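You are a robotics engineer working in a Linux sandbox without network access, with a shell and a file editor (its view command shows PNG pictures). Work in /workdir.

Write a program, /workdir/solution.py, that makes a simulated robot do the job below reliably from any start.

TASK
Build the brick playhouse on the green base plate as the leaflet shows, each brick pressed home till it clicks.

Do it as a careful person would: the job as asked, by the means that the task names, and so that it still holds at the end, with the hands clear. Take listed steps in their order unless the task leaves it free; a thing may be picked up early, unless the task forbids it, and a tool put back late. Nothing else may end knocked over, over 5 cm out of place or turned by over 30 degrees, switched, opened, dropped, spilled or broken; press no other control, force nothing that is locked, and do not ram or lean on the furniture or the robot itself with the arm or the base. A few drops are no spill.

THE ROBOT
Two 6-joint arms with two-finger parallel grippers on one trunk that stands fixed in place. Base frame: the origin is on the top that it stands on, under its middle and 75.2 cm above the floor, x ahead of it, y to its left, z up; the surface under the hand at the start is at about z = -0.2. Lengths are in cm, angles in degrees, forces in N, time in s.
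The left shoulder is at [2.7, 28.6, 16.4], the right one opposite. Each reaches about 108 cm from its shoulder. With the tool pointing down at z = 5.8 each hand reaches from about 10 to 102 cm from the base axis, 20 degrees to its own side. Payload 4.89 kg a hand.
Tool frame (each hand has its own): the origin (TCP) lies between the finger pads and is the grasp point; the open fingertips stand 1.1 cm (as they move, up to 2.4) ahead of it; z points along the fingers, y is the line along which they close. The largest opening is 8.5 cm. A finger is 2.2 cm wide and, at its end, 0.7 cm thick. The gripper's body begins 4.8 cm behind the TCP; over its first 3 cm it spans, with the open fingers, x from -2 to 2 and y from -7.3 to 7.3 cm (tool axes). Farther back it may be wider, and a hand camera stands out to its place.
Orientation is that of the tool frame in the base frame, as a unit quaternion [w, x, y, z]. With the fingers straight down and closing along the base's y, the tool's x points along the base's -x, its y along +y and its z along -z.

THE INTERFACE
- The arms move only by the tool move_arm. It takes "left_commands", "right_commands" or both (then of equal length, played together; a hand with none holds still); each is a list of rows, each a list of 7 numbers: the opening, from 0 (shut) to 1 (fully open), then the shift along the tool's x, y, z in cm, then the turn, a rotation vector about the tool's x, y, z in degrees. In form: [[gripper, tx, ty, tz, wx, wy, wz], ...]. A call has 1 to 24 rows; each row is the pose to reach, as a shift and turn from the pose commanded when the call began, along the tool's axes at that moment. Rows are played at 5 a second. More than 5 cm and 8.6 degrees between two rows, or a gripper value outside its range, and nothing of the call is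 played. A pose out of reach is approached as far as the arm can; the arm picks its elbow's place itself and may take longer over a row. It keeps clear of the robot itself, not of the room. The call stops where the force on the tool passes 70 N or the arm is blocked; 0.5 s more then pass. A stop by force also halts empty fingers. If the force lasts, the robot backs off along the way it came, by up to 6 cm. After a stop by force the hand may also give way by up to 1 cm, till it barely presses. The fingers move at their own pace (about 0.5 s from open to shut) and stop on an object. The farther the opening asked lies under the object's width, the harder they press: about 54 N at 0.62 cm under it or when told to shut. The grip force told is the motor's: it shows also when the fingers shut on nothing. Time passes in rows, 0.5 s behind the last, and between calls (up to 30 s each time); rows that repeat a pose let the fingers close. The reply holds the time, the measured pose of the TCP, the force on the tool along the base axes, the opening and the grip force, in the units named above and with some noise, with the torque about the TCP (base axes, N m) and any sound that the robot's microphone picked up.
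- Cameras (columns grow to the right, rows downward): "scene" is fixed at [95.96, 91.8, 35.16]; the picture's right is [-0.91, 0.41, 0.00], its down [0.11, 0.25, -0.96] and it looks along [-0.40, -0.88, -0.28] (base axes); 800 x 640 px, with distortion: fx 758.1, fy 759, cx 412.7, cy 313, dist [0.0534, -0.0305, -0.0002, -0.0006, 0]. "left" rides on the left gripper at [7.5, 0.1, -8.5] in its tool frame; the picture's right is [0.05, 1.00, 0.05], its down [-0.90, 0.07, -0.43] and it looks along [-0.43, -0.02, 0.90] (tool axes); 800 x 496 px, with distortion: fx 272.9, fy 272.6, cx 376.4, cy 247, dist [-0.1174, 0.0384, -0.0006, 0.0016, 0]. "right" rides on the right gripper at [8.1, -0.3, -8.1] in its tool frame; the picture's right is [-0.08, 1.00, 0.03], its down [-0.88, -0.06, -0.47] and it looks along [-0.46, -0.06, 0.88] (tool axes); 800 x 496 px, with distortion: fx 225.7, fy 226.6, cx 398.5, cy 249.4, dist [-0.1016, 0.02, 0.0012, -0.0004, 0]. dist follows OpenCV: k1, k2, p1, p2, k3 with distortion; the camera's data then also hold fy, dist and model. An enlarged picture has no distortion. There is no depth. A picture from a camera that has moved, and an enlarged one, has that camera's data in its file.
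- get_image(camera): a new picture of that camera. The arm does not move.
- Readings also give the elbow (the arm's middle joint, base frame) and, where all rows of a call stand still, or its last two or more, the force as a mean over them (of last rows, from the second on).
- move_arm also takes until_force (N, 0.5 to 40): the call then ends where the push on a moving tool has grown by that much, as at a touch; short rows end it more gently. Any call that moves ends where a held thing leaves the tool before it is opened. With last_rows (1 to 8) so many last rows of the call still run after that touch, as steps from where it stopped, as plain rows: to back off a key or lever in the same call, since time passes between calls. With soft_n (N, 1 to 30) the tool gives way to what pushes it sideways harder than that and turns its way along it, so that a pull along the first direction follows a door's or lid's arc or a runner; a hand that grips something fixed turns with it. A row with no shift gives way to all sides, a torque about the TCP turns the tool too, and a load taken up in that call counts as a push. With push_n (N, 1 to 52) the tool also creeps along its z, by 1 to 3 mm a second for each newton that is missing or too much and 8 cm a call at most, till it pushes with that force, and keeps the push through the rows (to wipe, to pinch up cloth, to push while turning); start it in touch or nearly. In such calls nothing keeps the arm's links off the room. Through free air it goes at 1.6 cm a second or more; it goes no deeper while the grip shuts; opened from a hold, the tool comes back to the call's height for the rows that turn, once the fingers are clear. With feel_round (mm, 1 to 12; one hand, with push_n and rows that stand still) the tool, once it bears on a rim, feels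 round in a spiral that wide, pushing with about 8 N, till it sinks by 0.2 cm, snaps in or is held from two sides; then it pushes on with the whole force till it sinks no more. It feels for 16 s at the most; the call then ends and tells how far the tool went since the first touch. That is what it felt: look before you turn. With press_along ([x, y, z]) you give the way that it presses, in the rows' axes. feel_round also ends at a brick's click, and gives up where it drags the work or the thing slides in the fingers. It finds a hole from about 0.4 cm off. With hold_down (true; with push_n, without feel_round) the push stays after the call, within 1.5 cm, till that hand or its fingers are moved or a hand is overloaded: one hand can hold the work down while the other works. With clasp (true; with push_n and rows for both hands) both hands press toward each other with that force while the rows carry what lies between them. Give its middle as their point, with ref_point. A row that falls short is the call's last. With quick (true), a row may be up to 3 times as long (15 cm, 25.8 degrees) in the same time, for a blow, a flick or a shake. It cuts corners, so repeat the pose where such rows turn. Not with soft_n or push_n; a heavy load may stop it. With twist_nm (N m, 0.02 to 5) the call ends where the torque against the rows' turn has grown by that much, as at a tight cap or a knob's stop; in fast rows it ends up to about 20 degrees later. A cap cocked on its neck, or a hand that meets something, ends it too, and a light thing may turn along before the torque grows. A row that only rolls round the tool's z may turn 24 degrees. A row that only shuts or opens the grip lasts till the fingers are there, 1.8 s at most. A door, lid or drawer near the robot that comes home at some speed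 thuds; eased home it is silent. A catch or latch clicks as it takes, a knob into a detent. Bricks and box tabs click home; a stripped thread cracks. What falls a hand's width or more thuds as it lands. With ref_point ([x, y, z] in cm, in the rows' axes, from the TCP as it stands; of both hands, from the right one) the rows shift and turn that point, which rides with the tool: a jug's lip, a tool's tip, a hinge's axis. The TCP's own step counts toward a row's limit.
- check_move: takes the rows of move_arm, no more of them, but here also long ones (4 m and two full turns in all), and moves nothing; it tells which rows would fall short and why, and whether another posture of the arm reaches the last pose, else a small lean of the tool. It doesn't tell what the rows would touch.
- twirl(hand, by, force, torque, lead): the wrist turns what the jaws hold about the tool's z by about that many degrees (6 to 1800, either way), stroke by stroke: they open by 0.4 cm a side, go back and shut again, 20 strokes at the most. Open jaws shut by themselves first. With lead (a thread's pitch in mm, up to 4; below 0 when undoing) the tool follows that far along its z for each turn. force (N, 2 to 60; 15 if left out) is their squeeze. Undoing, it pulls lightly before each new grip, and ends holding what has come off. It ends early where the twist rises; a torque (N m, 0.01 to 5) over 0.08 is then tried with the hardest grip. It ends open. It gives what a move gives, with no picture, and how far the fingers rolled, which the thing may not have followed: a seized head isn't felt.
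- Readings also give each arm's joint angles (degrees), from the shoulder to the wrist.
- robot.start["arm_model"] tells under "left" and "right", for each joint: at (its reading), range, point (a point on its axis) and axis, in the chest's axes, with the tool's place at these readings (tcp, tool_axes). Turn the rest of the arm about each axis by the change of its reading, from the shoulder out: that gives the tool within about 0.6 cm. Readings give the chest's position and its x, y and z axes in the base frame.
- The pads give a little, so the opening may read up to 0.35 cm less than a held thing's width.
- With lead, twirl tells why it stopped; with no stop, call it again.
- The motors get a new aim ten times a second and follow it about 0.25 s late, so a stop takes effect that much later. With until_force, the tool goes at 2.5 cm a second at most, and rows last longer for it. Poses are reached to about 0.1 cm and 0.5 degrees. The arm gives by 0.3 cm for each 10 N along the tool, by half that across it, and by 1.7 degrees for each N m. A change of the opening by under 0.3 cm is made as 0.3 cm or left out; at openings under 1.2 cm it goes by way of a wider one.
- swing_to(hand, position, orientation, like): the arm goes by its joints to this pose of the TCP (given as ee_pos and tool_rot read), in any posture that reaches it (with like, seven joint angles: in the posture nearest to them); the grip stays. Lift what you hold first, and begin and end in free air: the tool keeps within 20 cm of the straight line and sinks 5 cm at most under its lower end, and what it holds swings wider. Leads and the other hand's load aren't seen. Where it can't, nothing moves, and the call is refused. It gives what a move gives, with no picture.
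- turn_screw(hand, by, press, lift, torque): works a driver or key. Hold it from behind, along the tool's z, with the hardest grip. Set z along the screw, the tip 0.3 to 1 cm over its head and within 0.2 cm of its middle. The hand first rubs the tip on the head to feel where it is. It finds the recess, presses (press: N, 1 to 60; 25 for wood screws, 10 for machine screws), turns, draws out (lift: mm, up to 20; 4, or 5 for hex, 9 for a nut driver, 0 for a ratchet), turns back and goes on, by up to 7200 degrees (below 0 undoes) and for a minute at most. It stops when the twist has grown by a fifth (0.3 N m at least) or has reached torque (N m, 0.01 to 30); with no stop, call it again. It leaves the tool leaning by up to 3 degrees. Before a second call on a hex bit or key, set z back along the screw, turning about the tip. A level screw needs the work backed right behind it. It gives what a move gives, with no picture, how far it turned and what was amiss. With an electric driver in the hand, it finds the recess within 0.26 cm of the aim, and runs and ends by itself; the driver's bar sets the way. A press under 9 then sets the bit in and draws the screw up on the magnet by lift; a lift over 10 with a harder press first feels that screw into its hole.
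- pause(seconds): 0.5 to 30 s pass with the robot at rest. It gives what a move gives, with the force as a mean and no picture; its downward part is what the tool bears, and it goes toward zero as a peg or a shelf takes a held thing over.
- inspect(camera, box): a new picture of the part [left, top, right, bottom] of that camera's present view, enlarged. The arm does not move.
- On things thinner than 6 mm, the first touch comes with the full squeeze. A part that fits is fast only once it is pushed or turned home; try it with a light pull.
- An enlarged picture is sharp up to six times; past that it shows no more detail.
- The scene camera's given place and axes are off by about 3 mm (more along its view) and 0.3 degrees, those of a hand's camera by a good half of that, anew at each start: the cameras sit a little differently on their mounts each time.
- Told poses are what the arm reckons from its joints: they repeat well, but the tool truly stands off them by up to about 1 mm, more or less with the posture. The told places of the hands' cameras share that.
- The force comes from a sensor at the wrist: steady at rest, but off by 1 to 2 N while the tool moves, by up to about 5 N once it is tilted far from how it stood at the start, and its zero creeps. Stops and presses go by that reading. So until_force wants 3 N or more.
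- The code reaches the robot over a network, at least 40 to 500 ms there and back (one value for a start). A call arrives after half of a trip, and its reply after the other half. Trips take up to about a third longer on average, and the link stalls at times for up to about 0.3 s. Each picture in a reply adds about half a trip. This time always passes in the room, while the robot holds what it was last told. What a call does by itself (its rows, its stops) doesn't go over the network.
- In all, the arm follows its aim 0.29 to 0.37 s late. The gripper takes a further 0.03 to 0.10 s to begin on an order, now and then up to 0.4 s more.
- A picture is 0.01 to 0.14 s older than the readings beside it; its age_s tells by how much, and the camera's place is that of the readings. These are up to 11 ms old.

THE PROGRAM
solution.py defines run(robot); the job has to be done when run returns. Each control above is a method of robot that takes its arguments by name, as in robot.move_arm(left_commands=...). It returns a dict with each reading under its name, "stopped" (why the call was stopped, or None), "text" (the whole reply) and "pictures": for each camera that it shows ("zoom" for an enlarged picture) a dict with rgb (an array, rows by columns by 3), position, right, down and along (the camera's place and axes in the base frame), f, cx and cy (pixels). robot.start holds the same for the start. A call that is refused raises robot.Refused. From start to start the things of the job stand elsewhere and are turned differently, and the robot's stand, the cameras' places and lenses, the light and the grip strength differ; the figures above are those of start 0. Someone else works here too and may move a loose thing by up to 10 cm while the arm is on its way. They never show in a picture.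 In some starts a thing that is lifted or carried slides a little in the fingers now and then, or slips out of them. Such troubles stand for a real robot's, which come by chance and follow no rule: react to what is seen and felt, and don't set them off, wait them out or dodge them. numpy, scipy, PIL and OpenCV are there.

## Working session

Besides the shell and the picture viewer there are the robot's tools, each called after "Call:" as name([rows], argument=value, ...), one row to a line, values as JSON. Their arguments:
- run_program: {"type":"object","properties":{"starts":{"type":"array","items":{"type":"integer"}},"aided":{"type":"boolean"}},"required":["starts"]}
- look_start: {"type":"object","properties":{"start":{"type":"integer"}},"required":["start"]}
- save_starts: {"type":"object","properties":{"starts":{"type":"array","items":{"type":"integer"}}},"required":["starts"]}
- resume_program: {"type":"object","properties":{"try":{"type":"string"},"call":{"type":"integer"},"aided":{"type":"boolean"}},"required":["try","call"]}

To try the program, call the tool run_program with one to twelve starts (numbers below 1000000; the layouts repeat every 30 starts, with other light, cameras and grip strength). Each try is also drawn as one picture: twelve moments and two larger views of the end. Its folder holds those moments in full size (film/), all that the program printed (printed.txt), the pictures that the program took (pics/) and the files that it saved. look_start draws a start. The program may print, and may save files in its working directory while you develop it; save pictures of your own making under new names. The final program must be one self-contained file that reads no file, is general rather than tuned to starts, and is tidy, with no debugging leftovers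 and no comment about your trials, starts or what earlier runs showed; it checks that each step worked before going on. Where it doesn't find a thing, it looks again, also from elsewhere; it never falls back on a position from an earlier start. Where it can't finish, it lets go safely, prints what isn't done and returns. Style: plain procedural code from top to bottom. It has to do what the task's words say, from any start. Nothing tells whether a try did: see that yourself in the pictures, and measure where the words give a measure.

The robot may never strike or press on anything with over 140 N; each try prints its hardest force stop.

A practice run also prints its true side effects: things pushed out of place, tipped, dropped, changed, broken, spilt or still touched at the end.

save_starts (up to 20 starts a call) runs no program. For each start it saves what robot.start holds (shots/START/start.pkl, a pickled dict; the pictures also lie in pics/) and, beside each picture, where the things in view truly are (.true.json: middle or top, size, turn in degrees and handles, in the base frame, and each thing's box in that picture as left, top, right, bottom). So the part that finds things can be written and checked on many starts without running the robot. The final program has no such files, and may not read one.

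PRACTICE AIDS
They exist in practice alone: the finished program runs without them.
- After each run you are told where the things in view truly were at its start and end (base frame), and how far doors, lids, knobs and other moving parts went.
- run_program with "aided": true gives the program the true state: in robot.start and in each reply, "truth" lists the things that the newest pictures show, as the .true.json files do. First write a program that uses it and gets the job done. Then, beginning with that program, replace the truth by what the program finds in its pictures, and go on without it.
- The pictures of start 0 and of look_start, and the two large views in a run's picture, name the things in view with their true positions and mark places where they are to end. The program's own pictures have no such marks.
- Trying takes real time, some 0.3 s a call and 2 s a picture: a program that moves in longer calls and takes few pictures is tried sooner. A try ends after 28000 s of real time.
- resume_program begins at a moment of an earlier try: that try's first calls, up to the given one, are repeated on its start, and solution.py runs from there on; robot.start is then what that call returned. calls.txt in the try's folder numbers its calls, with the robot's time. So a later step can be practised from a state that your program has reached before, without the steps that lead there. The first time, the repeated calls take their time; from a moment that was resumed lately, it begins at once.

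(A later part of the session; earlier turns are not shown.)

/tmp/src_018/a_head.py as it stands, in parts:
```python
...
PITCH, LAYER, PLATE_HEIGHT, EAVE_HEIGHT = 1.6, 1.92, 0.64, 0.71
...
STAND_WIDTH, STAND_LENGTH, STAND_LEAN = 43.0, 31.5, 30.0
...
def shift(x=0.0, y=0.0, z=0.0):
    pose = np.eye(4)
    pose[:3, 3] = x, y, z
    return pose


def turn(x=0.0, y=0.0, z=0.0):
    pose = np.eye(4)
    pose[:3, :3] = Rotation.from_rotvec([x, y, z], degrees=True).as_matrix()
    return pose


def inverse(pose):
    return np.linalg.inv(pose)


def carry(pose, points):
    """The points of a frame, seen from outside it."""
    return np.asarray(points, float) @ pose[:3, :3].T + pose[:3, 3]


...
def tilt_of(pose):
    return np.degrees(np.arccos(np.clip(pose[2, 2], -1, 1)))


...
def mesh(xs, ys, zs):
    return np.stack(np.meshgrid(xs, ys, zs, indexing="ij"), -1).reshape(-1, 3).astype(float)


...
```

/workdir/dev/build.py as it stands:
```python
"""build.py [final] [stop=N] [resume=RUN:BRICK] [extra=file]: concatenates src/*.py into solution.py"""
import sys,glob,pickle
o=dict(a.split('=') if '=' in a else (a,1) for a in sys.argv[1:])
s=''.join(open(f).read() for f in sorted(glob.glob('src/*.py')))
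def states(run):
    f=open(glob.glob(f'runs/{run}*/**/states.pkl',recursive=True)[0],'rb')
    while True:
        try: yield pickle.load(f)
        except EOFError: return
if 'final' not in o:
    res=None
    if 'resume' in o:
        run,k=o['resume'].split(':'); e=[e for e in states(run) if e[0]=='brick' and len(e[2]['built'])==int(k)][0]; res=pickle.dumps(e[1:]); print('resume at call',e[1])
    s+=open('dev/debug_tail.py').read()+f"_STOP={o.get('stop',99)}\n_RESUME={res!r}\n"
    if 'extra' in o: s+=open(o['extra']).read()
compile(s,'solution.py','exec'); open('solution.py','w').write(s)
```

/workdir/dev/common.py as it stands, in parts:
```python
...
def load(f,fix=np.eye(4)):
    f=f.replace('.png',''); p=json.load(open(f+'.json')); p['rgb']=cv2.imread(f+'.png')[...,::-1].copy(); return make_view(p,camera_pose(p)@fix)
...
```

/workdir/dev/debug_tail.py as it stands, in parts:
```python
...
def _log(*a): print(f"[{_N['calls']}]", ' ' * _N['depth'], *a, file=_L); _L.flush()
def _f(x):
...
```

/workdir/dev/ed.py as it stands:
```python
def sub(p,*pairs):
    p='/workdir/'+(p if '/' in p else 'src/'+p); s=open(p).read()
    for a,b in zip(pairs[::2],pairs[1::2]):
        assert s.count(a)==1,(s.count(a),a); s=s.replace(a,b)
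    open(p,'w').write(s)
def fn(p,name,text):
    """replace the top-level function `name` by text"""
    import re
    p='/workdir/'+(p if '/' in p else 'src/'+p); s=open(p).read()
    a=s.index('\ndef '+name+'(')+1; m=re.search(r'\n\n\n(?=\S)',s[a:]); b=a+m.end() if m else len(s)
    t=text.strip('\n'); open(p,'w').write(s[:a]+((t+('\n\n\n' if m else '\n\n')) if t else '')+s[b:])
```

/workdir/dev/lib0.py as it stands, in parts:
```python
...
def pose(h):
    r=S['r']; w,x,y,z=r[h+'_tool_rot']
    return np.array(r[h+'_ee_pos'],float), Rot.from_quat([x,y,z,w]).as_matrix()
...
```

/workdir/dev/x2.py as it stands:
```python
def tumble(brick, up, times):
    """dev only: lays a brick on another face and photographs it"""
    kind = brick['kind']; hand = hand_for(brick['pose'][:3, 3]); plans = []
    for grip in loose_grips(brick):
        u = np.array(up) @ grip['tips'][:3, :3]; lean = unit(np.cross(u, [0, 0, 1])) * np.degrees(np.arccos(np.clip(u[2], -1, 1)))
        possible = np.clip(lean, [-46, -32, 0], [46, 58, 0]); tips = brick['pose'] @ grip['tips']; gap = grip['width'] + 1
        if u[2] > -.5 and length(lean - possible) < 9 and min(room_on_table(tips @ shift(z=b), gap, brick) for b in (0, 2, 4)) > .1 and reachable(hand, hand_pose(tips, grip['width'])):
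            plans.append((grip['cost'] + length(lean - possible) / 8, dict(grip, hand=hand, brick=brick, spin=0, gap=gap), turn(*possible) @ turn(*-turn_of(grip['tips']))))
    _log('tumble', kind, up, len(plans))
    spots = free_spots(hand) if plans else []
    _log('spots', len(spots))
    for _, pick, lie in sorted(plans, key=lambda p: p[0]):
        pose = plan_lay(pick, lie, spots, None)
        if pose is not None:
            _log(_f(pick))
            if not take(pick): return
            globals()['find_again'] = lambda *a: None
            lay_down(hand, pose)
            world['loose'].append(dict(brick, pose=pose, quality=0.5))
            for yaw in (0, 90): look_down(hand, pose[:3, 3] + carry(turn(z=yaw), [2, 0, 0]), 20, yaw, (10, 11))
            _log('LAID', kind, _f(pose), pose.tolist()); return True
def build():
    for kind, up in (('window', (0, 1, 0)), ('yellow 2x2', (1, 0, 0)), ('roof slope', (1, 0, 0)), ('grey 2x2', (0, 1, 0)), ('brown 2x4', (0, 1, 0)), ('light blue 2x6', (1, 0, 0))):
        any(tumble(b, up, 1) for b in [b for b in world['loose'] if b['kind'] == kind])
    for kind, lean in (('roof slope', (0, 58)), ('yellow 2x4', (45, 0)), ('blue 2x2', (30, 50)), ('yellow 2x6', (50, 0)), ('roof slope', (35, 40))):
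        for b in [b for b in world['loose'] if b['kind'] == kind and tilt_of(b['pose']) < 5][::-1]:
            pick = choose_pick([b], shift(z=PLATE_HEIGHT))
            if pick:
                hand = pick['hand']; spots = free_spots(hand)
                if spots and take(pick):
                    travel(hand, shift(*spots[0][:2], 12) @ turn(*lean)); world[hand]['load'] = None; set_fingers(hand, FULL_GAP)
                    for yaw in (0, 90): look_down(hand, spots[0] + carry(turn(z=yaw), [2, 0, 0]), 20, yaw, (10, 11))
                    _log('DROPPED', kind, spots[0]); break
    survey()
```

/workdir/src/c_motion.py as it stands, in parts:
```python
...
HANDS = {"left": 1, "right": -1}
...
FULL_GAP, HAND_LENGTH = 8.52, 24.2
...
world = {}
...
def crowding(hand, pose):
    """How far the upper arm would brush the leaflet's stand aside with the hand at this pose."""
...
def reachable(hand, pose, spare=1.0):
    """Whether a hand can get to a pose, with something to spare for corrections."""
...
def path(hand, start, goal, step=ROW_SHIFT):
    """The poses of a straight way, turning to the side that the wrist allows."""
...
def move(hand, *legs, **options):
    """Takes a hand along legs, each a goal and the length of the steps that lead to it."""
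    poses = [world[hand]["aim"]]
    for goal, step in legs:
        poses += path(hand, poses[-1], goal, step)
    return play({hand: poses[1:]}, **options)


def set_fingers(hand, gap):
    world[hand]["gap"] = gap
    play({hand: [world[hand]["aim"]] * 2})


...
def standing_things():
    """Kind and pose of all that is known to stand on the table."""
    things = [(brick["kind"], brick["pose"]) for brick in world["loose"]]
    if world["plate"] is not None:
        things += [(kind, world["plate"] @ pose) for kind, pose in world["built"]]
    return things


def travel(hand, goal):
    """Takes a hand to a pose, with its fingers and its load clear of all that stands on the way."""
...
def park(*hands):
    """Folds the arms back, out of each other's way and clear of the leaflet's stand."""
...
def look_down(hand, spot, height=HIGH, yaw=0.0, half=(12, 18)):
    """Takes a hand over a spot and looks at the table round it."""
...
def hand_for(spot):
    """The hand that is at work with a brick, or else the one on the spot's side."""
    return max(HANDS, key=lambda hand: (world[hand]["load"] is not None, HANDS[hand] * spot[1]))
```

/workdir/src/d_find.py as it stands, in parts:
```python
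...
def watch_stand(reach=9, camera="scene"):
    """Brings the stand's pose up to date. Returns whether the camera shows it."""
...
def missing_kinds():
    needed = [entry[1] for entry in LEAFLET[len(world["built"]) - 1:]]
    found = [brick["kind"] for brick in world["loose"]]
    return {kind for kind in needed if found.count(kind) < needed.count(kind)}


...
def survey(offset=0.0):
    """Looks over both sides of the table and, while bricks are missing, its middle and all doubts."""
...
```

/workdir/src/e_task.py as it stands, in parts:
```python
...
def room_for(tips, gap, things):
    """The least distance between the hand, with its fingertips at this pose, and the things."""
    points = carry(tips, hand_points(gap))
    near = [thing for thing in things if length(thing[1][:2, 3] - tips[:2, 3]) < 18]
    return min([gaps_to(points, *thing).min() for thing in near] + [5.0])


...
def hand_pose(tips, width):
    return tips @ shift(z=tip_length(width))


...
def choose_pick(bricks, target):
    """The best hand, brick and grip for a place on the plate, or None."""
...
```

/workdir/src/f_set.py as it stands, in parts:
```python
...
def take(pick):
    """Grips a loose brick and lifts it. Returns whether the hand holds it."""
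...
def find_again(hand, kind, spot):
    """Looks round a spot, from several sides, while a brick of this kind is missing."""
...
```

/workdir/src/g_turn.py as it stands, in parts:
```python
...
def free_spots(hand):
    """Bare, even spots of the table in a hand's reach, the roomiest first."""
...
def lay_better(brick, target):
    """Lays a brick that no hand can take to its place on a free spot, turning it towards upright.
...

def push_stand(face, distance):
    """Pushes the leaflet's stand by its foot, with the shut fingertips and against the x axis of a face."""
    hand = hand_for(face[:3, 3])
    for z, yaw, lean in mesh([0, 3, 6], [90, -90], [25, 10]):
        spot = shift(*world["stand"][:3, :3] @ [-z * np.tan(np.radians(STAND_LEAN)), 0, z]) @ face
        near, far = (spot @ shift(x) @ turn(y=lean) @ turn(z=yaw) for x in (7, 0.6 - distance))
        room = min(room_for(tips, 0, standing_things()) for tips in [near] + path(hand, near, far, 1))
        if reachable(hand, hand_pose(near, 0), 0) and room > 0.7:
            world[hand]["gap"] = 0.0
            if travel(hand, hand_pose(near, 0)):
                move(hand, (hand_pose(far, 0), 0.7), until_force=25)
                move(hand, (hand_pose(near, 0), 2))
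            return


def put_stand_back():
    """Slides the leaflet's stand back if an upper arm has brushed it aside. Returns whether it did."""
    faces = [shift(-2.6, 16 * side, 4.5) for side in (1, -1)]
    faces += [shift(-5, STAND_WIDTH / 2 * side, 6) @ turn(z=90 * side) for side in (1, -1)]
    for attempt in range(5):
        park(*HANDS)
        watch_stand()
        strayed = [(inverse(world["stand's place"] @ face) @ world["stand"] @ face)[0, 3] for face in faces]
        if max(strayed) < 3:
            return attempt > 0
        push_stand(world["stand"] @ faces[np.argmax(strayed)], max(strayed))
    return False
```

View /workdir/dev/m1.png

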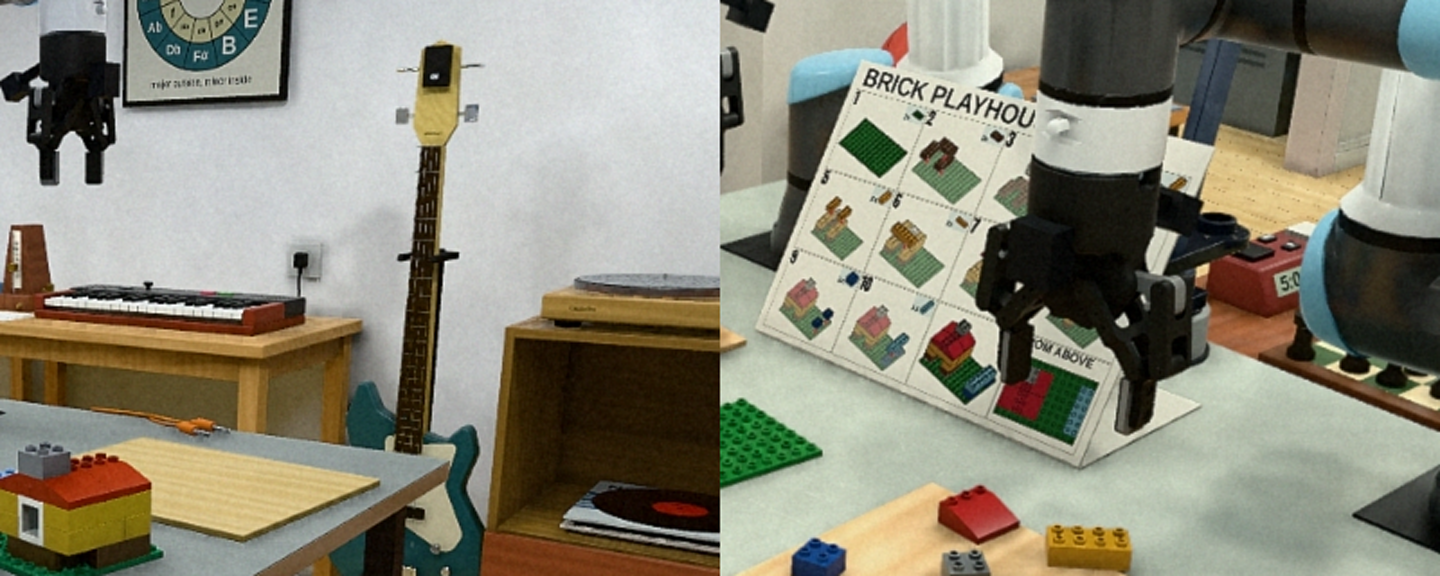

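```bash
cd /workdir && cat > /tmp/e.py <<'E'
exec(open('/workdir/dev/ed.py').read())
fn('g_turn.py','push_stand','''
def push_stand(spot, outward, distance):
    """Pushes the leaflet's stand with the shut fingertips, at or over a spot near its foot."""
    hand = hand_for(carry(world["stand"], spot))
    for z, yaw, lean in mesh([0, 3, 6], [90, -90], [25, 38]):
        near, far = (world["stand"] @ shift(*spot + outward * way + carry(turn(y=-STAND_LEAN), [0, 0, z]))
                     @ turn(y=lean) @ turn(z=yaw) for way in (6, 0.6 - distance))
        room = min(room_for(tips, 0, standing_things()) for tips in [near] + path(hand, near, far, 1))
        if reachable(hand, hand_pose(near, 0), 0) and room > 0.7:
            world[hand]["gap"] = 0.0
            if travel(hand, hand_pose(near, 0)):
                move(hand, (hand_pose(far, 0), 0.7), until_force=25)
                move(hand, (hand_pose(near, 0), 2))
            return
''')
fn('g_turn.py','put_stand_back','''
def put_stand_back():
    """Slides the leaflet's stand back if an upper arm has brushed it aside. Returns whether it did."""
    spots = np.r_[mesh([-2.6], [-16, 16], [4.5]), mesh([-4.6], [-STAND_WIDTH / 2, STAND_WIDTH / 2], [5])]
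    outward = np.array([[1, 0, 0], [1, 0, 0], [0, -1, 0], [0, 1, 0]])
    for attempt in range(5):
        park(*HANDS)
        watch_stand()
        strayed = ((carry(inverse(world["stand's place"]) @ world["stand"], spots) - spots) * outward).sum(1)
        if strayed.max() < 3:
            return attempt > 0
        push_stand(spots[strayed.argmax()], outward[strayed.argmax()], strayed.max())
    return False
''')
s=open('/workdir/dev/x2.py').read().split('def build')[0]
s=s.replace("            globals()['find_again'] = lambda *a: None\n","").replace("""            world['loose'].append(dict(brick, pose=pose, quality=0.5))
            for yaw in (0, 90): look_down(hand, pose[:3, 3] + carry(turn(z=yaw), [2, 0, 0]), 20, yaw, (10, 11))
            _log('LAID', kind, _f(pose), pose.tolist()); return True""","""            _log('LAID', kind, _f(pose)); return True""")
s+='''
def right_all(kind):
    for _ in range(4):
        bad = [b for b in world['loose'] if b['kind'] == kind and tilt_of(b['pose']) > 35]
        _log('STATE', kind, [round(tilt_of(b['pose'])) for b in bad], 'missing', missing_kinds())
        if kind in missing_kinds() and _ == 0: survey(3.0); continue
        if not bad or not lay_better(bad[0], shift(z=PLATE_HEIGHT)): return
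def drop(kind, lean, z):
    for b in [b for b in world['loose'] if b['kind'] == kind and tilt_of(b['pose']) < 5][::-1]:
        world['missed'] = []
        pick = choose_pick([b], shift(z=PLATE_HEIGHT))
        if pick:
            hand = pick['hand']; spots = [s for s in free_spots(hand) if abs(s[1]) > 15 and crowding(hand, shift(*s[:2], z) @ turn(*lean)) < 1 and reachable(hand, shift(*s[:2], z) @ turn(*lean))]
            if spots and take(pick):
                travel(hand, shift(*spots[0][:2], z) @ turn(*lean)); world[hand]['load'] = None; set_fingers(hand, FULL_GAP)
                _log('DROPPED', kind, spots[0]); find_again(hand, kind, spots[0]); return
def build():
    v = int(abs(world['robot'].start['left_ee_pos'][0]) * 100) % 2
    _log('variant', v)
    for kind, up in ((('yellow 2x2', (1, 0, 0)), ('roof slope', (1, 0, 0)), ('brown 2x4', (0, 1, 0)), ('light blue 2x6', (1, 0, 0))), (('grey 2x2', (0, 1, 0)), ('roof slope', (0, -1, 0)), ('yellow 2x4', (1, 0, 0)), ('window', (1, 0, 0))))[v]:
        any(tumble(b, up, 1) for b in [b for b in world['loose'] if b['kind'] == kind]); right_all(kind)
    for kind, lean, z in (('window', (0, -40), 7), ('yellow 2x6', (55, 0), 6), ('yellow 2x4', (45, 0), 12), ('blue 2x2', (50, 0), 12), ('roof slope', (55, 0), 13), ('roof slope', (0, -45), 13)):
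        drop(kind, lean, z); right_all(kind)
    for side in (1, -1):
        park(*HANDS); push_stand(np.array([-4.6, 21.5 * side, 5]), np.array([0, side, 0]), 4.5); put_stand_back()
'''
open('/workdir/dev/x3.py','w').write(s)
E
python3 /tmp/e.py; python3 dev/build.py extra=dev/x3.py; python3 - <<'E'
import pickle
print({s:int(abs(pickle.load(open(f'/workdir/shots/{s}/start.pkl','rb'))['left_ee_pos'][0])*100)%2 for s in range(7,16)})
E
```

```text
{7: 0, 8: 0, 9: 1, 10: 1, 11: 1, 12: 0, 13: 0, 14: 0, 15: 0}
```

```bash
cd /workdir && wc -l src/*.py solution.py && cat dev/x3.py && cat dev/build.py
```

```text
   226 src/a_head.py
   273 src/b_vision.py
   227 src/c_motion.py
   311 src/d_find.py
   108 src/e_task.py
   330 src/f_set.py
   126 src/g_turn.py
    90 src/h_job.py
  1817 solution.py
  3508 total

def tumble(brick, up, times):
    """dev only: lays a brick on another face and photographs it"""
    kind = brick['kind']; hand = hand_for(brick['pose'][:3, 3]); plans = []
    for grip in loose_grips(brick):
        u = np.array(up) @ grip['tips'][:3, :3]; lean = unit(np.cross(u, [0, 0, 1])) * np.degrees(np.arccos(np.clip(u[2], -1, 1)))
        possible = np.clip(lean, [-46, -32, 0], [46, 58, 0]); tips = brick['pose'] @ grip['tips']; gap = grip['width'] + 1
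        if u[2] > -.5 and length(lean - possible) < 9 and min(room_on_table(tips @ shift(z=b), gap, brick) for b in (0, 2, 4)) > .1 and reachable(hand, hand_pose(tips, grip['width'])):
            plans.append((grip['cost'] + length(lean - possible) / 8, dict(grip, hand=hand, brick=brick, spin=0, gap=gap), turn(*possible) @ turn(*-turn_of(grip['tips']))))
    _log('tumble', kind, up, len(plans))
    spots = free_spots(hand) if plans else []
    _log('spots', len(spots))
    for _, pick, lie in sorted(plans, key=lambda p: p[0]):
        pose = plan_lay(pick, lie, spots, None)
        if pose is not None:
            _log(_f(pick))
            if not take(pick): return
            lay_down(hand, pose)
            _log('LAID', kind, _f(pose)); return True

def right_all(kind):
    for _ in range(4):
        bad = [b for b in world['loose'] if b['kind'] == kind and tilt_of(b['pose']) > 35]
        _log('STATE', kind, [round(tilt_of(b['pose'])) for b in bad], 'missing', missing_kinds())
        if kind in missing_kinds() and _ == 0: survey(3.0); continue
        if not bad or not lay_better(bad[0], shift(z=PLATE_HEIGHT)): return
def drop(kind, lean, z):
    for b in [b for b in world['loose'] if b['kind'] == kind and tilt_of(b['pose']) < 5][::-1]:
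        world['missed'] = []
        pick = choose_pick([b], shift(z=PLATE_HEIGHT))
        if pick:
            hand = pick['hand']; spots = [s for s in free_spots(hand) if abs(s[1]) > 15 and crowding(hand, shift(*s[:2], z) @ turn(*lean)) < 1 and reachable(hand, shift(*s[:2], z) @ turn(*lean))]
            if spots and take(pick):
                travel(hand, shift(*spots[0][:2], z) @ turn(*lean)); world[hand]['load'] = None; set_fingers(hand, FULL_GAP)
                _log('DROPPED', kind, spots[0]); find_again(hand, kind, spots[0]); return
def build():
    v = int(abs(world['robot'].start['left_ee_pos'][0]) * 100) % 2
    _log('variant', v)
    for kind, up in ((('yellow 2x2', (1, 0, 0)), ('roof slope', (1, 0, 0)), ('brown 2x4', (0, 1, 0)), ('light blue 2x6', (1, 0, 0))), (('grey 2x2', (0, 1, 0)), ('roof slope', (0, -1, 0)), ('yellow 2x4', (1, 0, 0)), ('window', (1, 0, 0))))[v]:
        any(tumble(b, up, 1) for b in [b for b in world['loose'] if b['kind'] == kind]); right_all(kind)
    for kind, lean, z in (('window', (0, -40), 7), ('yellow 2x6', (55, 0), 6), ('yellow 2x4', (45, 0), 12), ('blue 2x2', (50, 0), 12), ('roof slope', (55, 0), 13), ('roof slope', (0, -45), 13)):
        drop(kind, lean, z); right_all(kind)
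    for side in (1, -1):
        park(*HANDS); push_stand(np.array([-4.6, 21.5 * side, 5]), np.array([0, side, 0]), 4.5); put_stand_back()
"""build.py [final] [stop=N] [resume=RUN:BRICK] [extra=file]: concatenates src/*.py into solution.py"""
import sys,glob,pickle
o=dict(a.split('=') if '=' in a else (a,1) for a in sys.argv[1:])
s=''.join(open(f).read() for f in sorted(glob.glob('src/*.py')))
def states(run):
    f=open(glob.glob(f'runs/{run}*/**/states.pkl',recursive=True)[0],'rb')
    while True:
        try: yield pickle.load(f)
        except EOFError: return
if 'final' not in o:
    res=None
    if 'resume' in o:
        run,k=o['resume'].split(':'); e=[e for e in states(run) if e[0]=='brick' and len(e[2]['built'])==int(k)][0]; res=pickle.dumps(e[1:]); print('resume at call',e[1])
    s+=open('dev/debug_tail.py').read()+f"_STOP={o.get('stop',99)}\n_RESUME={res!r}\n"
    if 'extra' in o: s+=open(o['extra']).read()
compile(s,'solution.py','exec'); open('solution.py','w').write(s)
```

```bash
cd /workdir && cat src/g_turn.py src/h_job.py
```

```text
# ---------------------------------------------------------------- bricks that lie badly

def loose_grips(brick):
    """The ways to hold a brick however it lies, also with the hand leaning over it."""
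    kind, pose = brick["kind"], brick["pose"]
    size = size_of(kind) + [0, 0, STUD_HEIGHT]
    middle = [0, 0.4 * (kind == "roof slope"), size[2] / 2]
    grips = []
    for axis in (1, 2) if size[0] > 7 else (0, 1):
        for way, lean, depth in mesh([-1, 1], [-25, 0, 20, 40, 58], [1.7, 1.1]):
            closing = way * pose[:3, axis]
            if abs(closing[2]) > 0.6:
                continue
            ahead, slant = unit(np.cross(closing, [0, 0, 1])), np.sin(np.radians(lean))
            frame = shift(*carry(pose, np.where(np.arange(3) == axis, [0, 0, size[2] / 2], middle)))
            frame[:3, :3] = np.c_[ahead, closing, np.cross(ahead, closing)]
            heights = carry(inverse(frame) @ pose, outline(kind)[:, 0])[:, 2]
            level = max(heights.max() - depth, heights.min() + 0.2 + 1.1 * abs(slant))
            grips.append({"tips": inverse(pose) @ frame @ shift(-0.9 * slant, 0, level) @ turn(y=lean),
                          "width": size[axis], "by studs": False, "cost": abs(lean) / 30 - depth})
    return grips


def better_lie(brick, grip):
    """How to turn a held brick onto its underside, or from its studs onto a side, and the cost.

    The hand can lean only so far; a low brick may be left to tip the rest of the way by itself.
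    """
    kind, tips, lies = brick["kind"], grip["tips"], []
    upturned = tilt_of(brick["pose"]) > 125
    ups = [(0, -1, 0), (1, 0, 0), (-1, 0, 0)] + [(0, 1, 0)] * (kind != "roof slope") if upturned else [(0, 0, 1)]
    for up in np.array(ups) @ tips[:3, :3]:
        lean = unit(np.cross(up, [0, 0, 1])) * np.degrees(np.arccos(np.clip(up[2], -1, 1)))
        possible = np.clip(lean, [-46, -32, 0], [46, 58, 0])
        short = length(lean - possible)
        if up[2] > -0.5 and short < (9 if upturned or kind == "window" else 45):
            lies.append((short / 8 + length(possible) / 30, turn(*possible) @ turn(*-turn_of(tips))))
    return min(lies, key=lambda lie: lie[0], default=(None, None))


def free_spots(hand):
    """Bare, even spots of the table in a hand's reach, the roomiest first."""
    spots = []
    for y in (36, 10):
        view = look_down(hand, [54, y * HANDS[hand]])
        note_bricks(view)
        near = mesh(np.arange(45, 64, 3), HANDS[hand] * np.arange(y - 15, y + 13, 3), [world["table"] + 0.4])
        patches = near[:, None] + mesh(np.linspace(-4, 4, 17), np.linspace(-4, 4, 17), [0])
        tints = unit(sample(view, "light", patches))
        spread = np.percentile(length(tints - np.median(tints, 1, keepdims=True)), 98, axis=1)
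        spots += list(near[(spread < 0.15) & in_view(view, patches).all(1)])
    rooms = [min(gaps_to(spot, *thing) for thing in standing_things()) for spot in spots]
    return [spots[k] for k in np.argsort(rooms)[::-1] if rooms[k] > 4.5]


def plan_lay(pick, lie, spots, target):
    """A pose on one of the spots at which the hand can let the brick go and fetch it again, or None."""
    hand, kind = pick["hand"], pick["brick"]["kind"]
    for spot in spots:
        for yaw in range(0, 360, 30):
            pose = turn(z=yaw) @ lie
            pose = shift(*spot[:2], world["table"] - foot_of(kind, pose)) @ pose
            tips = pose @ pick["tips"]
            goal = hand_pose(tips, pick["width"])
            if (reachable(hand, goal) and crowding(hand, goal) < 0.5
                    and room_on_table(tips, pick["width"] + 0.6, pick["brick"]) > 0.05):
                upright = {"kind": kind, "pose": shift(*spot) @ turn(z=yaw_of(pose))}
                if tilt_of(pose) > 50 or choose_pick([upright], target):
                    return pose
                break
    return None


def lay_better(brick, target):
    """Lays a brick that no hand can take to its place on a free spot, turning it towards upright.

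    Returns whether there was a way to try.
    """
    hand, plans = hand_for(brick["pose"][:3, 3]), []
    for grip in loose_grips(brick):
        tips, (cost, lie) = brick["pose"] @ grip["tips"], better_lie(brick, grip)
        gap, pose = grip["width"] + 1.0, hand_pose(tips, grip["width"])
        room = min(room_on_table(tips @ shift(z=back), gap, brick) for back in (0, 2, 4))
        lean_harm = crowding(hand, pose) - crowding(hand, shift(*pose[:3, 3]))
        if lie is not None and room > 0.1 and reachable(hand, pose) and lean_harm < 2:
            cost += grip["cost"] + awkwardness(hand, pose) + 2 * misses_at(pose)
            plans.append((cost, dict(grip, hand=hand, brick=brick, spin=0, gap=gap), lie))
    spots = free_spots(hand) if plans else []
    for _, pick, lie in sorted(plans, key=lambda plan: plan[0]):
        pose = plan_lay(pick, lie, spots, target)
        if pose is not None:
            if take(pick):
                lay_down(hand, pose)
            return True
    return False


def push_stand(spot, outward, distance):
    """Pushes the leaflet's stand with the shut fingertips, at or over a spot near its foot."""
    hand = hand_for(carry(world["stand"], spot))
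    for z, yaw, lean in mesh([0, 3, 6], [90, -90], [25, 38]):
        near, far = (world["stand"] @ shift(*spot + outward * way + carry(turn(y=-STAND_LEAN), [0, 0, z]))
                     @ turn(y=lean) @ turn(z=yaw) for way in (6, 0.6 - distance))
        room = min(room_for(tips, 0, standing_things()) for tips in [near] + path(hand, near, far, 1))
        if reachable(hand, hand_pose(near, 0), 0) and room > 0.7:
            world[hand]["gap"] = 0.0
            if travel(hand, hand_pose(near, 0)):
                move(hand, (hand_pose(far, 0), 0.7), until_force=25)
                move(hand, (hand_pose(near, 0), 2))
            return


def put_stand_back():
    """Slides the leaflet's stand back if an upper arm has brushed it aside. Returns whether it did."""
    spots = np.r_[mesh([-2.6], [-16, 16], [4.5]), mesh([-4.6], [-STAND_WIDTH / 2, STAND_WIDTH / 2], [5])]
    outward = np.array([[1, 0, 0], [1, 0, 0], [0, -1, 0], [0, 1, 0]])
    for attempt in range(5):
        park(*HANDS)
        watch_stand()
        strayed = ((carry(inverse(world["stand's place"]) @ world["stand"], spots) - spots) * outward).sum(1)
        if strayed.max() < 3:
            return attempt > 0
        push_stand(spots[strayed.argmax()], outward[strayed.argmax()], strayed.max())
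    return False


# ---------------------------------------------------------------- the job

def set_up(robot):
    world.update(robot=robot, reading=robot.start, clicks=0, table=0.0, plate=None, loose=[], vivid={},
                 missed=[], stand=shift(30), built=[("base plate", np.eye(4))])
    for hand in HANDS:
        picture = robot.start["pictures"][hand]
        world[hand] = {"aim": measured(hand), "gap": FULL_GAP, "load": None, "camera error": np.eye(4),
                       "lens": make_view(picture, None),
                       "mount": inverse(measured(hand)) @ camera_pose(picture),
                       "foot": np.array(robot.start["arm_model"][hand]["point"][0][:2])}


def prepare():
    """Finds the leaflet's stand and the plate, calibrates both cameras and finds the bricks."""
    if not search_stand():
        raise GiveUp("The leaflet is nowhere to be seen.")
    world["stand's place"] = world["stand"]
    if not search_plate():
        raise GiveUp("The base plate is nowhere to be seen.")
    for hand in sorted(HANDS, key=lambda name: name != hand_for(world["plate"][:3, 3])):
        if not (calibrate(hand) or any(search_plate() and calibrate(hand) for _ in range(3))):
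            raise GiveUp(f"The {hand} camera can't be calibrated on the plate.")
    if world["plate"][0, 0] > 0:
        world["plate"] = world["plate"] @ turn(z=180)
    survey()


def add_brick(kind, target):
    """Fetches one brick and presses it home. Returns whether it sits."""
    world["clicks"], surveys = min(world["clicks"], len(world["built"]) - 1), [3.0, -3.0]
    world["missed"] = []
    for _ in range(15):
        if kind in missing_kinds() and len(surveys) > 1:
            survey(surveys.pop())
        bricks = [brick for brick in world["loose"] if brick["kind"] == kind]
        bricks = [brick for brick in bricks if over_plate(brick["pose"])] or bricks
        pick = choose_pick(bricks, target)
        if pick is None:
            if put_stand_back() or any(lay_better(brick, target) for brick in bricks):
                continue
            if not surveys:
                break
            survey(surveys.pop())
            continue
        hand, spot = pick["hand"], pick["brick"]["pose"][:3, 3]
        yaw = yaw_of(pick["brick"]["pose"] @ turn(z=pick["spin"]) @ pick["tips"])
        note_bricks(look_down(hand, spot + carry(turn(z=yaw), [2, 0, 0]), 20 + spot[2] / 2, yaw, (10, 11)))
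        watch_stand()
        pick = choose_pick([brick for brick in world["loose"]
                            if brick["kind"] == kind and length(brick["pose"][:3, 3] - spot) < 3], target)
        if pick is None:
            find_again(hand, kind, spot)
        elif take(pick) and set_brick(pick["hand"], target) and press_home(pick["hand"], kind, target):
            return True
    return False


def build():
    for _, kind, column, row, layer, spin in LEAFLET[len(world["built"]) - 1:]:
        target = shift((column - 6) * PITCH, (row - 4) * PITCH, PLATE_HEIGHT + layer * LAYER) @ turn(z=spin)
        if not add_brick(kind, target):
            raise GiveUp(f"No {kind} could be found, fetched and set.")
        world["built"].append((kind, target))
    if world["clicks"] < len(LEAFLET):
        print("All bricks look pressed home, but not each of them was heard to click.")


def tidy_up():
    """Leaves the hands empty and clear of the work, and the leaflet where it stood."""
    for hand in HANDS:
        if world[hand]["load"] is not None:
            lay_down(hand, world[hand]["load"]["origin"])
    if "stand's place" in world:
        put_stand_back()
    park(*HANDS)


def run(robot):
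    set_up(robot)
    try:
        prepare()
        build()
    except (GiveUp, robot.Refused) as reason:
        print(reason)
    for step, kind, *_ in LEAFLET[len(world["built"]) - 1:]:
        print(f"Not done: the {kind} of step {step}.")
    tidy_up()
```

Call:
run_program(starts=[8,13,9,11])

```text
start 8: the program ran to its end; ended at 1295 s after 418 calls; force stops 0; side effects: house on the floor; house on the floor; picture: runs/019_start8/film.png
truly, at the start (base frame, cm): green base plate middle [49.8, 4.1, -0.4], turned -89.0 degrees; brown two-by-four brick middle [66.2, -36.3, 0.7], turned 97.0 degrees; brown two-by-four brick middle [48.9, -10.8, 1.1], turned 39.0 degrees; brown two-by-four brick middle [46.9, -18.3, 1.1], turned 166.0 degrees; white one-by-two window frame middle [61.3, -33.1, 2.0], turned -29.0 degrees; yellow two-by-four brick middle [45.5, 53.5, 0.7], turned 7.0 degrees; yellow two-by-four brick middle [60.7, 52.9, 1.1], turned 86.0 degrees; yellow two-by-two brick middle [42.2, 30.5, 1.1], turned -96.0 degrees; yellow two-by-two brick middle [46.7, 41.0, 1.1], turned 159.0 degrees; yellow two-by-four brick middle [59.9, 45.6, 1.1], turned 176.0 degrees; yellow two-by-four brick middle [59.6, 30.5, 1.1], turned -102.0 degrees; yellow two-by-six brick middle [49.7, 31.6, 1.1], turned -93.0 degrees; red three-by-three sloped brick middle [66.7, -14.1, 1.1], turned -170.0 degrees; red three-by-three sloped brick middle [60.0, -27.3, 1.1], turned -78.0 degrees; red three-by-three sloped brick middle [52.6, -27.4, 1.1], turned -56.0 degrees; red three-by-three sloped brick middle [60.3, -18.4, 1.1], turned -36.0 degrees
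truly, at the end (base frame, cm): green base plate middle [49.8, 4.1, -0.4], turned -89.0 degrees; brown two-by-four brick middle [66.2, -36.3, 0.7], turned 97.0 degrees; brown two-by-four brick middle [58.3, -13.0, 1.1], turned 90.0 degrees; brown two-by-four brick middle [46.9, -18.3, 1.1], turned 166.0 degrees; white one-by-two window frame middle [60.1, -21.0, 2.0], turned 90.0 degrees; yellow two-by-four brick middle [45.5, 53.5, 0.7], turned 7.0 degrees; yellow two-by-four brick middle [62.3, 24.8, 0.6], turned 3.0 degrees; yellow two-by-two brick middle [42.2, 30.5, 1.1], turned -96.0 degrees; yellow two-by-two brick middle [46.7, 41.0, 1.1], turned 159.0 degrees; yellow two-by-four brick middle [59.9, 45.6, 1.1], turned 176.0 degrees; yellow two-by-four brick middle [59.5, 31.4, 1.1], turned -100.0 degrees; yellow two-by-six brick middle [50.9, 20.9, 0.7], turned -124.0 degrees; red three-by-three sloped brick middle [136.0, -56.7, -75.4], turned 118.0 degrees; red three-by-three sloped brick middle [66.9, -26.8, 1.1], turned -77.0 degrees; red three-by-three sloped brick middle [52.6, -27.4, 1.1], turned -56.0 degrees; red three-by-three sloped brick middle [159.6, 53.6, -75.4], turned 15.0 degrees
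Not done: the brown 2x4 of step 2.
Not done: the brown 2x4 of step 2.
Not done: the brown 2x4 of step 2.
Not done: the window of step 3.
Not done: the yellow 2x4 of step 4.
Not done: the yellow 2x4 of step 4.
Not done: the yellow 2x2 of step 4.
Not done: the yellow 2x2 of step 4.
Not done: the yellow 2x4 of step 5.
Not done: the yellow 2x4 of step 5.
Not done: the yellow 2x6 of step 6.
Not done: the roof slope of step 7.
Not done: the roof slope of step 7.
Not done: the roof slope of step 8.
Not done: the roof slope of step 8.
Not done: the grey 2x2 of step 8.
Not done: the blue 2x2 of step 9.
Not done: the blue 2x2 of step 9.
Not done: the light blue 2x6 of step 10.
built 0 real 1993

start 13: the program ran to its end; ended at 663 s after 295 calls; force stops 0; side effects: none; picture: runs/019_start13/film.png
truly, at the start (base frame, cm): green base plate middle [51.1, 3.6, 0.5], turned -51.0 degrees; brown two-by-four brick middle [49.4, -23.7, 2.0], turned -49.0 degrees; brown two-by-four brick middle [42.2, -28.1, 2.0], turned 17.0 degrees; brown two-by-four brick middle [65.0, 24.3, 2.0], turned 97.0 degrees; white one-by-two window frame middle [71.4, -36.2, 2.9], turned 116.0 degrees; yellow two-by-four brick middle [47.6, 23.5, 2.0], turned -150.0 degrees; yellow two-by-four brick middle [39.6, 41.2, 2.0], turned -159.0 degrees; yellow two-by-two brick middle [38.4, -18.9, 2.0], turned -104.0 degrees; yellow two-by-two brick middle [54.2, 45.0, 2.0], turned 59.0 degrees; yellow two-by-four brick middle [57.2, 23.4, 2.0], turned -82.0 degrees; yellow two-by-four brick middle [54.1, -15.8, 2.0], turned -162.0 degrees; yellow two-by-six brick middle [55.6, 35.0, 2.0], turned 114.0 degrees; red three-by-three sloped brick middle [61.5, -15.3, 2.0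], turned 95.0 degrees; red three-by-three sloped brick middle [57.3, -38.6, 2.0], turned -158.0 degrees; red three-by-three sloped brick middle [49.1, -38.1, 2.0], turned -28.0 degrees; red three-by-three sloped brick middle [59.6, -25.3, 2.0], turned -145.0 degrees
truly, at the end (base frame, cm): green base plate middle [51.1, 3.6, 0.5], turned -51.0 degrees; brown two-by-four brick middle [49.4, -23.7, 2.0], turned -49.0 degrees; brown two-by-four brick middle [57.7, -48.0, 1.2], turned 90.0 degrees; brown two-by-four brick middle [65.0, 24.3, 2.0], turned 97.0 degrees; white one-by-two window frame middle [49.5, -48.6, 0.8], turned 87.0 degrees; yellow two-by-four brick middle [47.8, 22.3, 2.0], turned -151.0 degrees; yellow two-by-four brick middle [56.0, 39.2, 2.0], turned -169.0 degrees; yellow two-by-two brick middle [38.4, -18.9, 2.0], turned -104.0 degrees; yellow two-by-two brick middle [50.6, 44.9, 2.0], turned -90.0 degrees; yellow two-by-four brick middle [57.2, 23.4, 2.0], turned -82.0 degrees; yellow two-by-four brick middle [54.1, -15.8, 2.0], turned -162.0 degrees; yellow two-by-six brick middle [47.9, 35.1, 2.0], turned -165.0 degrees; red three-by-three sloped brick middle [61.5, -15.3, 2.0], turned 95.0 degrees; red three-by-three sloped brick middle [57.3, -38.6, 2.0], turned -158.0 degrees; red three-by-three sloped brick middle [49.1, -38.1, 2.0], turned -28.0 degrees; red three-by-three sloped brick middle [63.5, -23.8, 2.0], turned 124.0 degrees
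Not done: the brown 2x4 of step 2.
Not done: the brown 2x4 of step 2.
Not done: the brown 2x4 of step 2.
Not done: the window of step 3.
Not done: the yellow 2x4 of step 4.
Not done: the yellow 2x4 of step 4.
Not done: the yellow 2x2 of step 4.
Not done: the yellow 2x2 of step 4.
Not done: the yellow 2x4 of step 5.
Not done: the yellow 2x4 of step 5.
Not done: the yellow 2x6 of step 6.
Not done: the roof slope of step 7.
Not done: the roof slope of step 7.
Not done: the roof slope of step 8.
Not done: the roof slope of step 8.
Not done: the grey 2x2 of step 8.
Not done: the blue 2x2 of step 9.
Not done: the blue 2x2 of step 9.
Not done: the light blue 2x6 of step 10.
built 0 real 790

start 9: the program ran to its end; ended at 1721 s after 533 calls; force stops 0; side effects: house was dropped, not set down; picture: runs/019_start9/film.png
truly, at the start (base frame, cm): green base plate middle [51.6, -11.3, 0.2], turned 174.0 degrees; brown two-by-four brick middle [52.0, -45.4, 1.6], turned 158.0 degrees; brown two-by-four brick middle [57.4, -29.0, 1.6], turned 61.0 degrees; brown two-by-four brick middle [33.3, -51.2, 1.6], turned -103.0 degrees; white one-by-two window frame middle [65.1, 16.0, 2.6], turned -21.0 degrees; yellow two-by-four brick middle [50.3, 30.5, 1.6], turned 83.0 degrees; yellow two-by-four brick middle [60.7, 21.2, 1.6], turned -104.0 degrees; yellow two-by-two brick middle [38.0, -37.5, 1.6], turned 91.0 degrees; yellow two-by-two brick middle [69.0, 9.5, 1.6], turned 172.0 degrees; yellow two-by-four brick middle [39.4, 23.4, 1.6], turned -46.0 degrees; yellow two-by-four brick middle [48.7, -32.5, 1.6], turned 30.0 degrees; yellow two-by-six brick middle [35.6, -31.2, 1.6], turned -122.0 degrees; red three-by-three sloped brick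 middle [65.4, 28.4, 1.6], turned -105.0 degrees; red three-by-three sloped brick middle [68.8, -28.3, 0.8], turned -62.0 degrees; red three-by-three sloped brick middle [42.1, 14.3, 1.6], turned 87.0 degrees; red three-by-three sloped brick middle [57.2, 29.0, 1.6], turned 19.0 degrees
truly, at the end (base frame, cm): green base plate middle [51.6, -11.4, 0.2], turned 174.0 degrees; brown two-by-four brick middle [53.9, -46.5, 1.6], turned 152.0 degrees; brown two-by-four brick middle [60.8, -30.6, 1.6], turned 55.0 degrees; brown two-by-four brick middle [34.7, -50.5, 1.6], turned -109.0 degrees; white one-by-two window frame middle [51.2, 39.0, 1.8], turned -90.0 degrees; yellow two-by-four brick middle [50.9, 18.9, 1.6], turned -60.0 degrees; yellow two-by-four brick middle [47.0, 27.0, 1.6], turned -145.0 degrees; yellow two-by-two brick middle [40.7, -37.3, 1.6], turned 85.0 degrees; yellow two-by-two brick middle [69.0, 9.5, 1.6], turned 172.0 degrees; yellow two-by-four brick middle [39.4, 23.4, 1.6], turned -46.0 degrees; yellow two-by-four brick middle [51.8, -33.3, 1.6], turned 25.0 degrees; yellow two-by-six brick middle [38.9, -30.8, 1.6], turned -127.0 degrees; red three-by-three sloped brick middle [65.7, 28.4, 1.6], turned -106.0 degrees; red three-by-three sloped brick middle [60.0, 45.0, 0.8], turned 0.0 degrees; red three-by-three sloped brick middle [67.3, 22.8, 1.0], turned -83.0 degrees; red three-by-three sloped brick middle [55.9, 20.1, 1.0], turned 137.0 degrees
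Not done: the brown 2x4 of step 2.
Not done: the brown 2x4 of step 2.
Not done: the brown 2x4 of step 2.
Not done: the window of step 3.
Not done: the yellow 2x4 of step 4.
Not done: the yellow 2x4 of step 4.
Not done: the yellow 2x2 of step 4.
Not done: the yellow 2x2 of step 4.
Not done: the yellow 2x4 of step 5.
Not done: the yellow 2x4 of step 5.
Not done: the yellow 2x6 of step 6.
Not done: the roof slope of step 7.
Not done: the roof slope of step 7.
Not done: the roof slope of step 8.
Not done: the roof slope of step 8.
Not done: the grey 2x2 of step 8.
Not done: the blue 2x2 of step 9.
Not done: the blue 2x2 of step 9.
Not done: the light blue 2x6 of step 10.
built 0 real 2810

start 11: the program ran to its end; ended at 1631 s after 545 calls; force stops 0; side effects: house was dropped, not set down; picture: runs/019_start11/film.png
truly, at the start (base frame, cm): green base plate middle [47.2, 11.1, -0.1], turned -178.0 degrees; brown two-by-four brick middle [53.0, -38.2, 1.4], turned 81.0 degrees; brown two-by-four brick middle [48.6, -14.4, 1.4], turned 121.0 degrees; brown two-by-four brick middle [67.2, 48.6, 1.4], turned 103.0 degrees; white one-by-two window frame middle [65.9, -19.3, 2.3], turned 68.0 degrees; yellow two-by-four brick middle [60.6, 49.1, 1.4], turned -56.0 degrees; yellow two-by-four brick middle [63.5, 31.1, 1.4], turned 117.0 degrees; yellow two-by-two brick middle [39.5, -10.1, 1.4], turned 63.0 degrees; yellow two-by-two brick middle [68.4, 40.3, 1.4], turned 100.0 degrees; yellow two-by-four brick middle [42.8, -22.3, 1.4], turned -74.0 degrees; yellow two-by-four brick middle [52.1, 50.0, 1.4], turned 14.0 degrees; yellow two-by-six brick middle [57.9, 40.1, 1.4], turned -5.0 degrees; red three-by-three sloped brick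 middle [60.1, -15.2, 1.4], turned -165.0 degrees; red three-by-three sloped brick middle [55.0, -28.7, 1.4], turned 24.0 degrees; red three-by-three sloped brick middle [43.2, -39.3, 1.1], turned 33.0 degrees; red three-by-three sloped brick middle [56.5, -21.9, 1.4], turned -12.0 degrees
truly, at the end (base frame, cm): green base plate middle [47.2, 11.1, -0.1], turned -178.0 degrees; brown two-by-four brick middle [53.0, -38.2, 1.4], turned 81.0 degrees; brown two-by-four brick middle [48.6, -14.4, 1.4], turned 121.0 degrees; brown two-by-four brick middle [67.2, 48.6, 1.4], turned 103.0 degrees; white one-by-two window frame middle [57.2, -4.1, 1.5], turned 90.0 degrees; yellow two-by-four brick middle [60.6, 49.1, 1.4], turned -56.0 degrees; yellow two-by-four brick middle [63.5, 31.0, 3.4], turned -103.0 degrees; yellow two-by-two brick middle [39.5, -10.1, 1.4], turned 63.0 degrees; yellow two-by-two brick middle [68.4, 40.3, 1.4], turned 100.0 degrees; yellow two-by-four brick middle [42.8, -22.3, 1.4], turned -74.0 degrees; yellow two-by-four brick middle [63.3, 4.8, 0.6], turned 150.0 degrees; yellow two-by-six brick middle [50.7, 31.8, 1.4], turned -1.0 degrees; red three-by-three sloped brick middle [60.1, -15.2, 1.4], turned -165.0 degrees; red three-by-three sloped brick middle [64.1, -24.9, 1.4], turned 10.0 degrees; red three-by-three sloped brick middle [48.3, -48.0, 0.6], turned 180.0 degrees; red three-by-three sloped brick middle [63.6, -30.3, 1.4], turned -10.0 degrees
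Not done: the brown 2x4 of step 2.
Not done: the brown 2x4 of step 2.
Not done: the brown 2x4 of step 2.
Not done: the window of step 3.
Not done: the yellow 2x4 of step 4.
Not done: the yellow 2x4 of step 4.
Not done: the yellow 2x2 of step 4.
Not done: the yellow 2x2 of step 4.
Not done: the yellow 2x4 of step 5.
Not done: the yellow 2x4 of step 5.
Not done: the yellow 2x6 of step 6.
Not done: the roof slope of step 7.
Not done: the roof slope of step 7.
Not done: the roof slope of step 8.
Not done: the roof slope of step 8.
Not done: the grey 2x2 of step 8.
Not done: the blue 2x2 of step 9.
Not done: the blue 2x2 of step 9.
Not done: the light blue 2x6 of step 10.
built 0 real 2351
```

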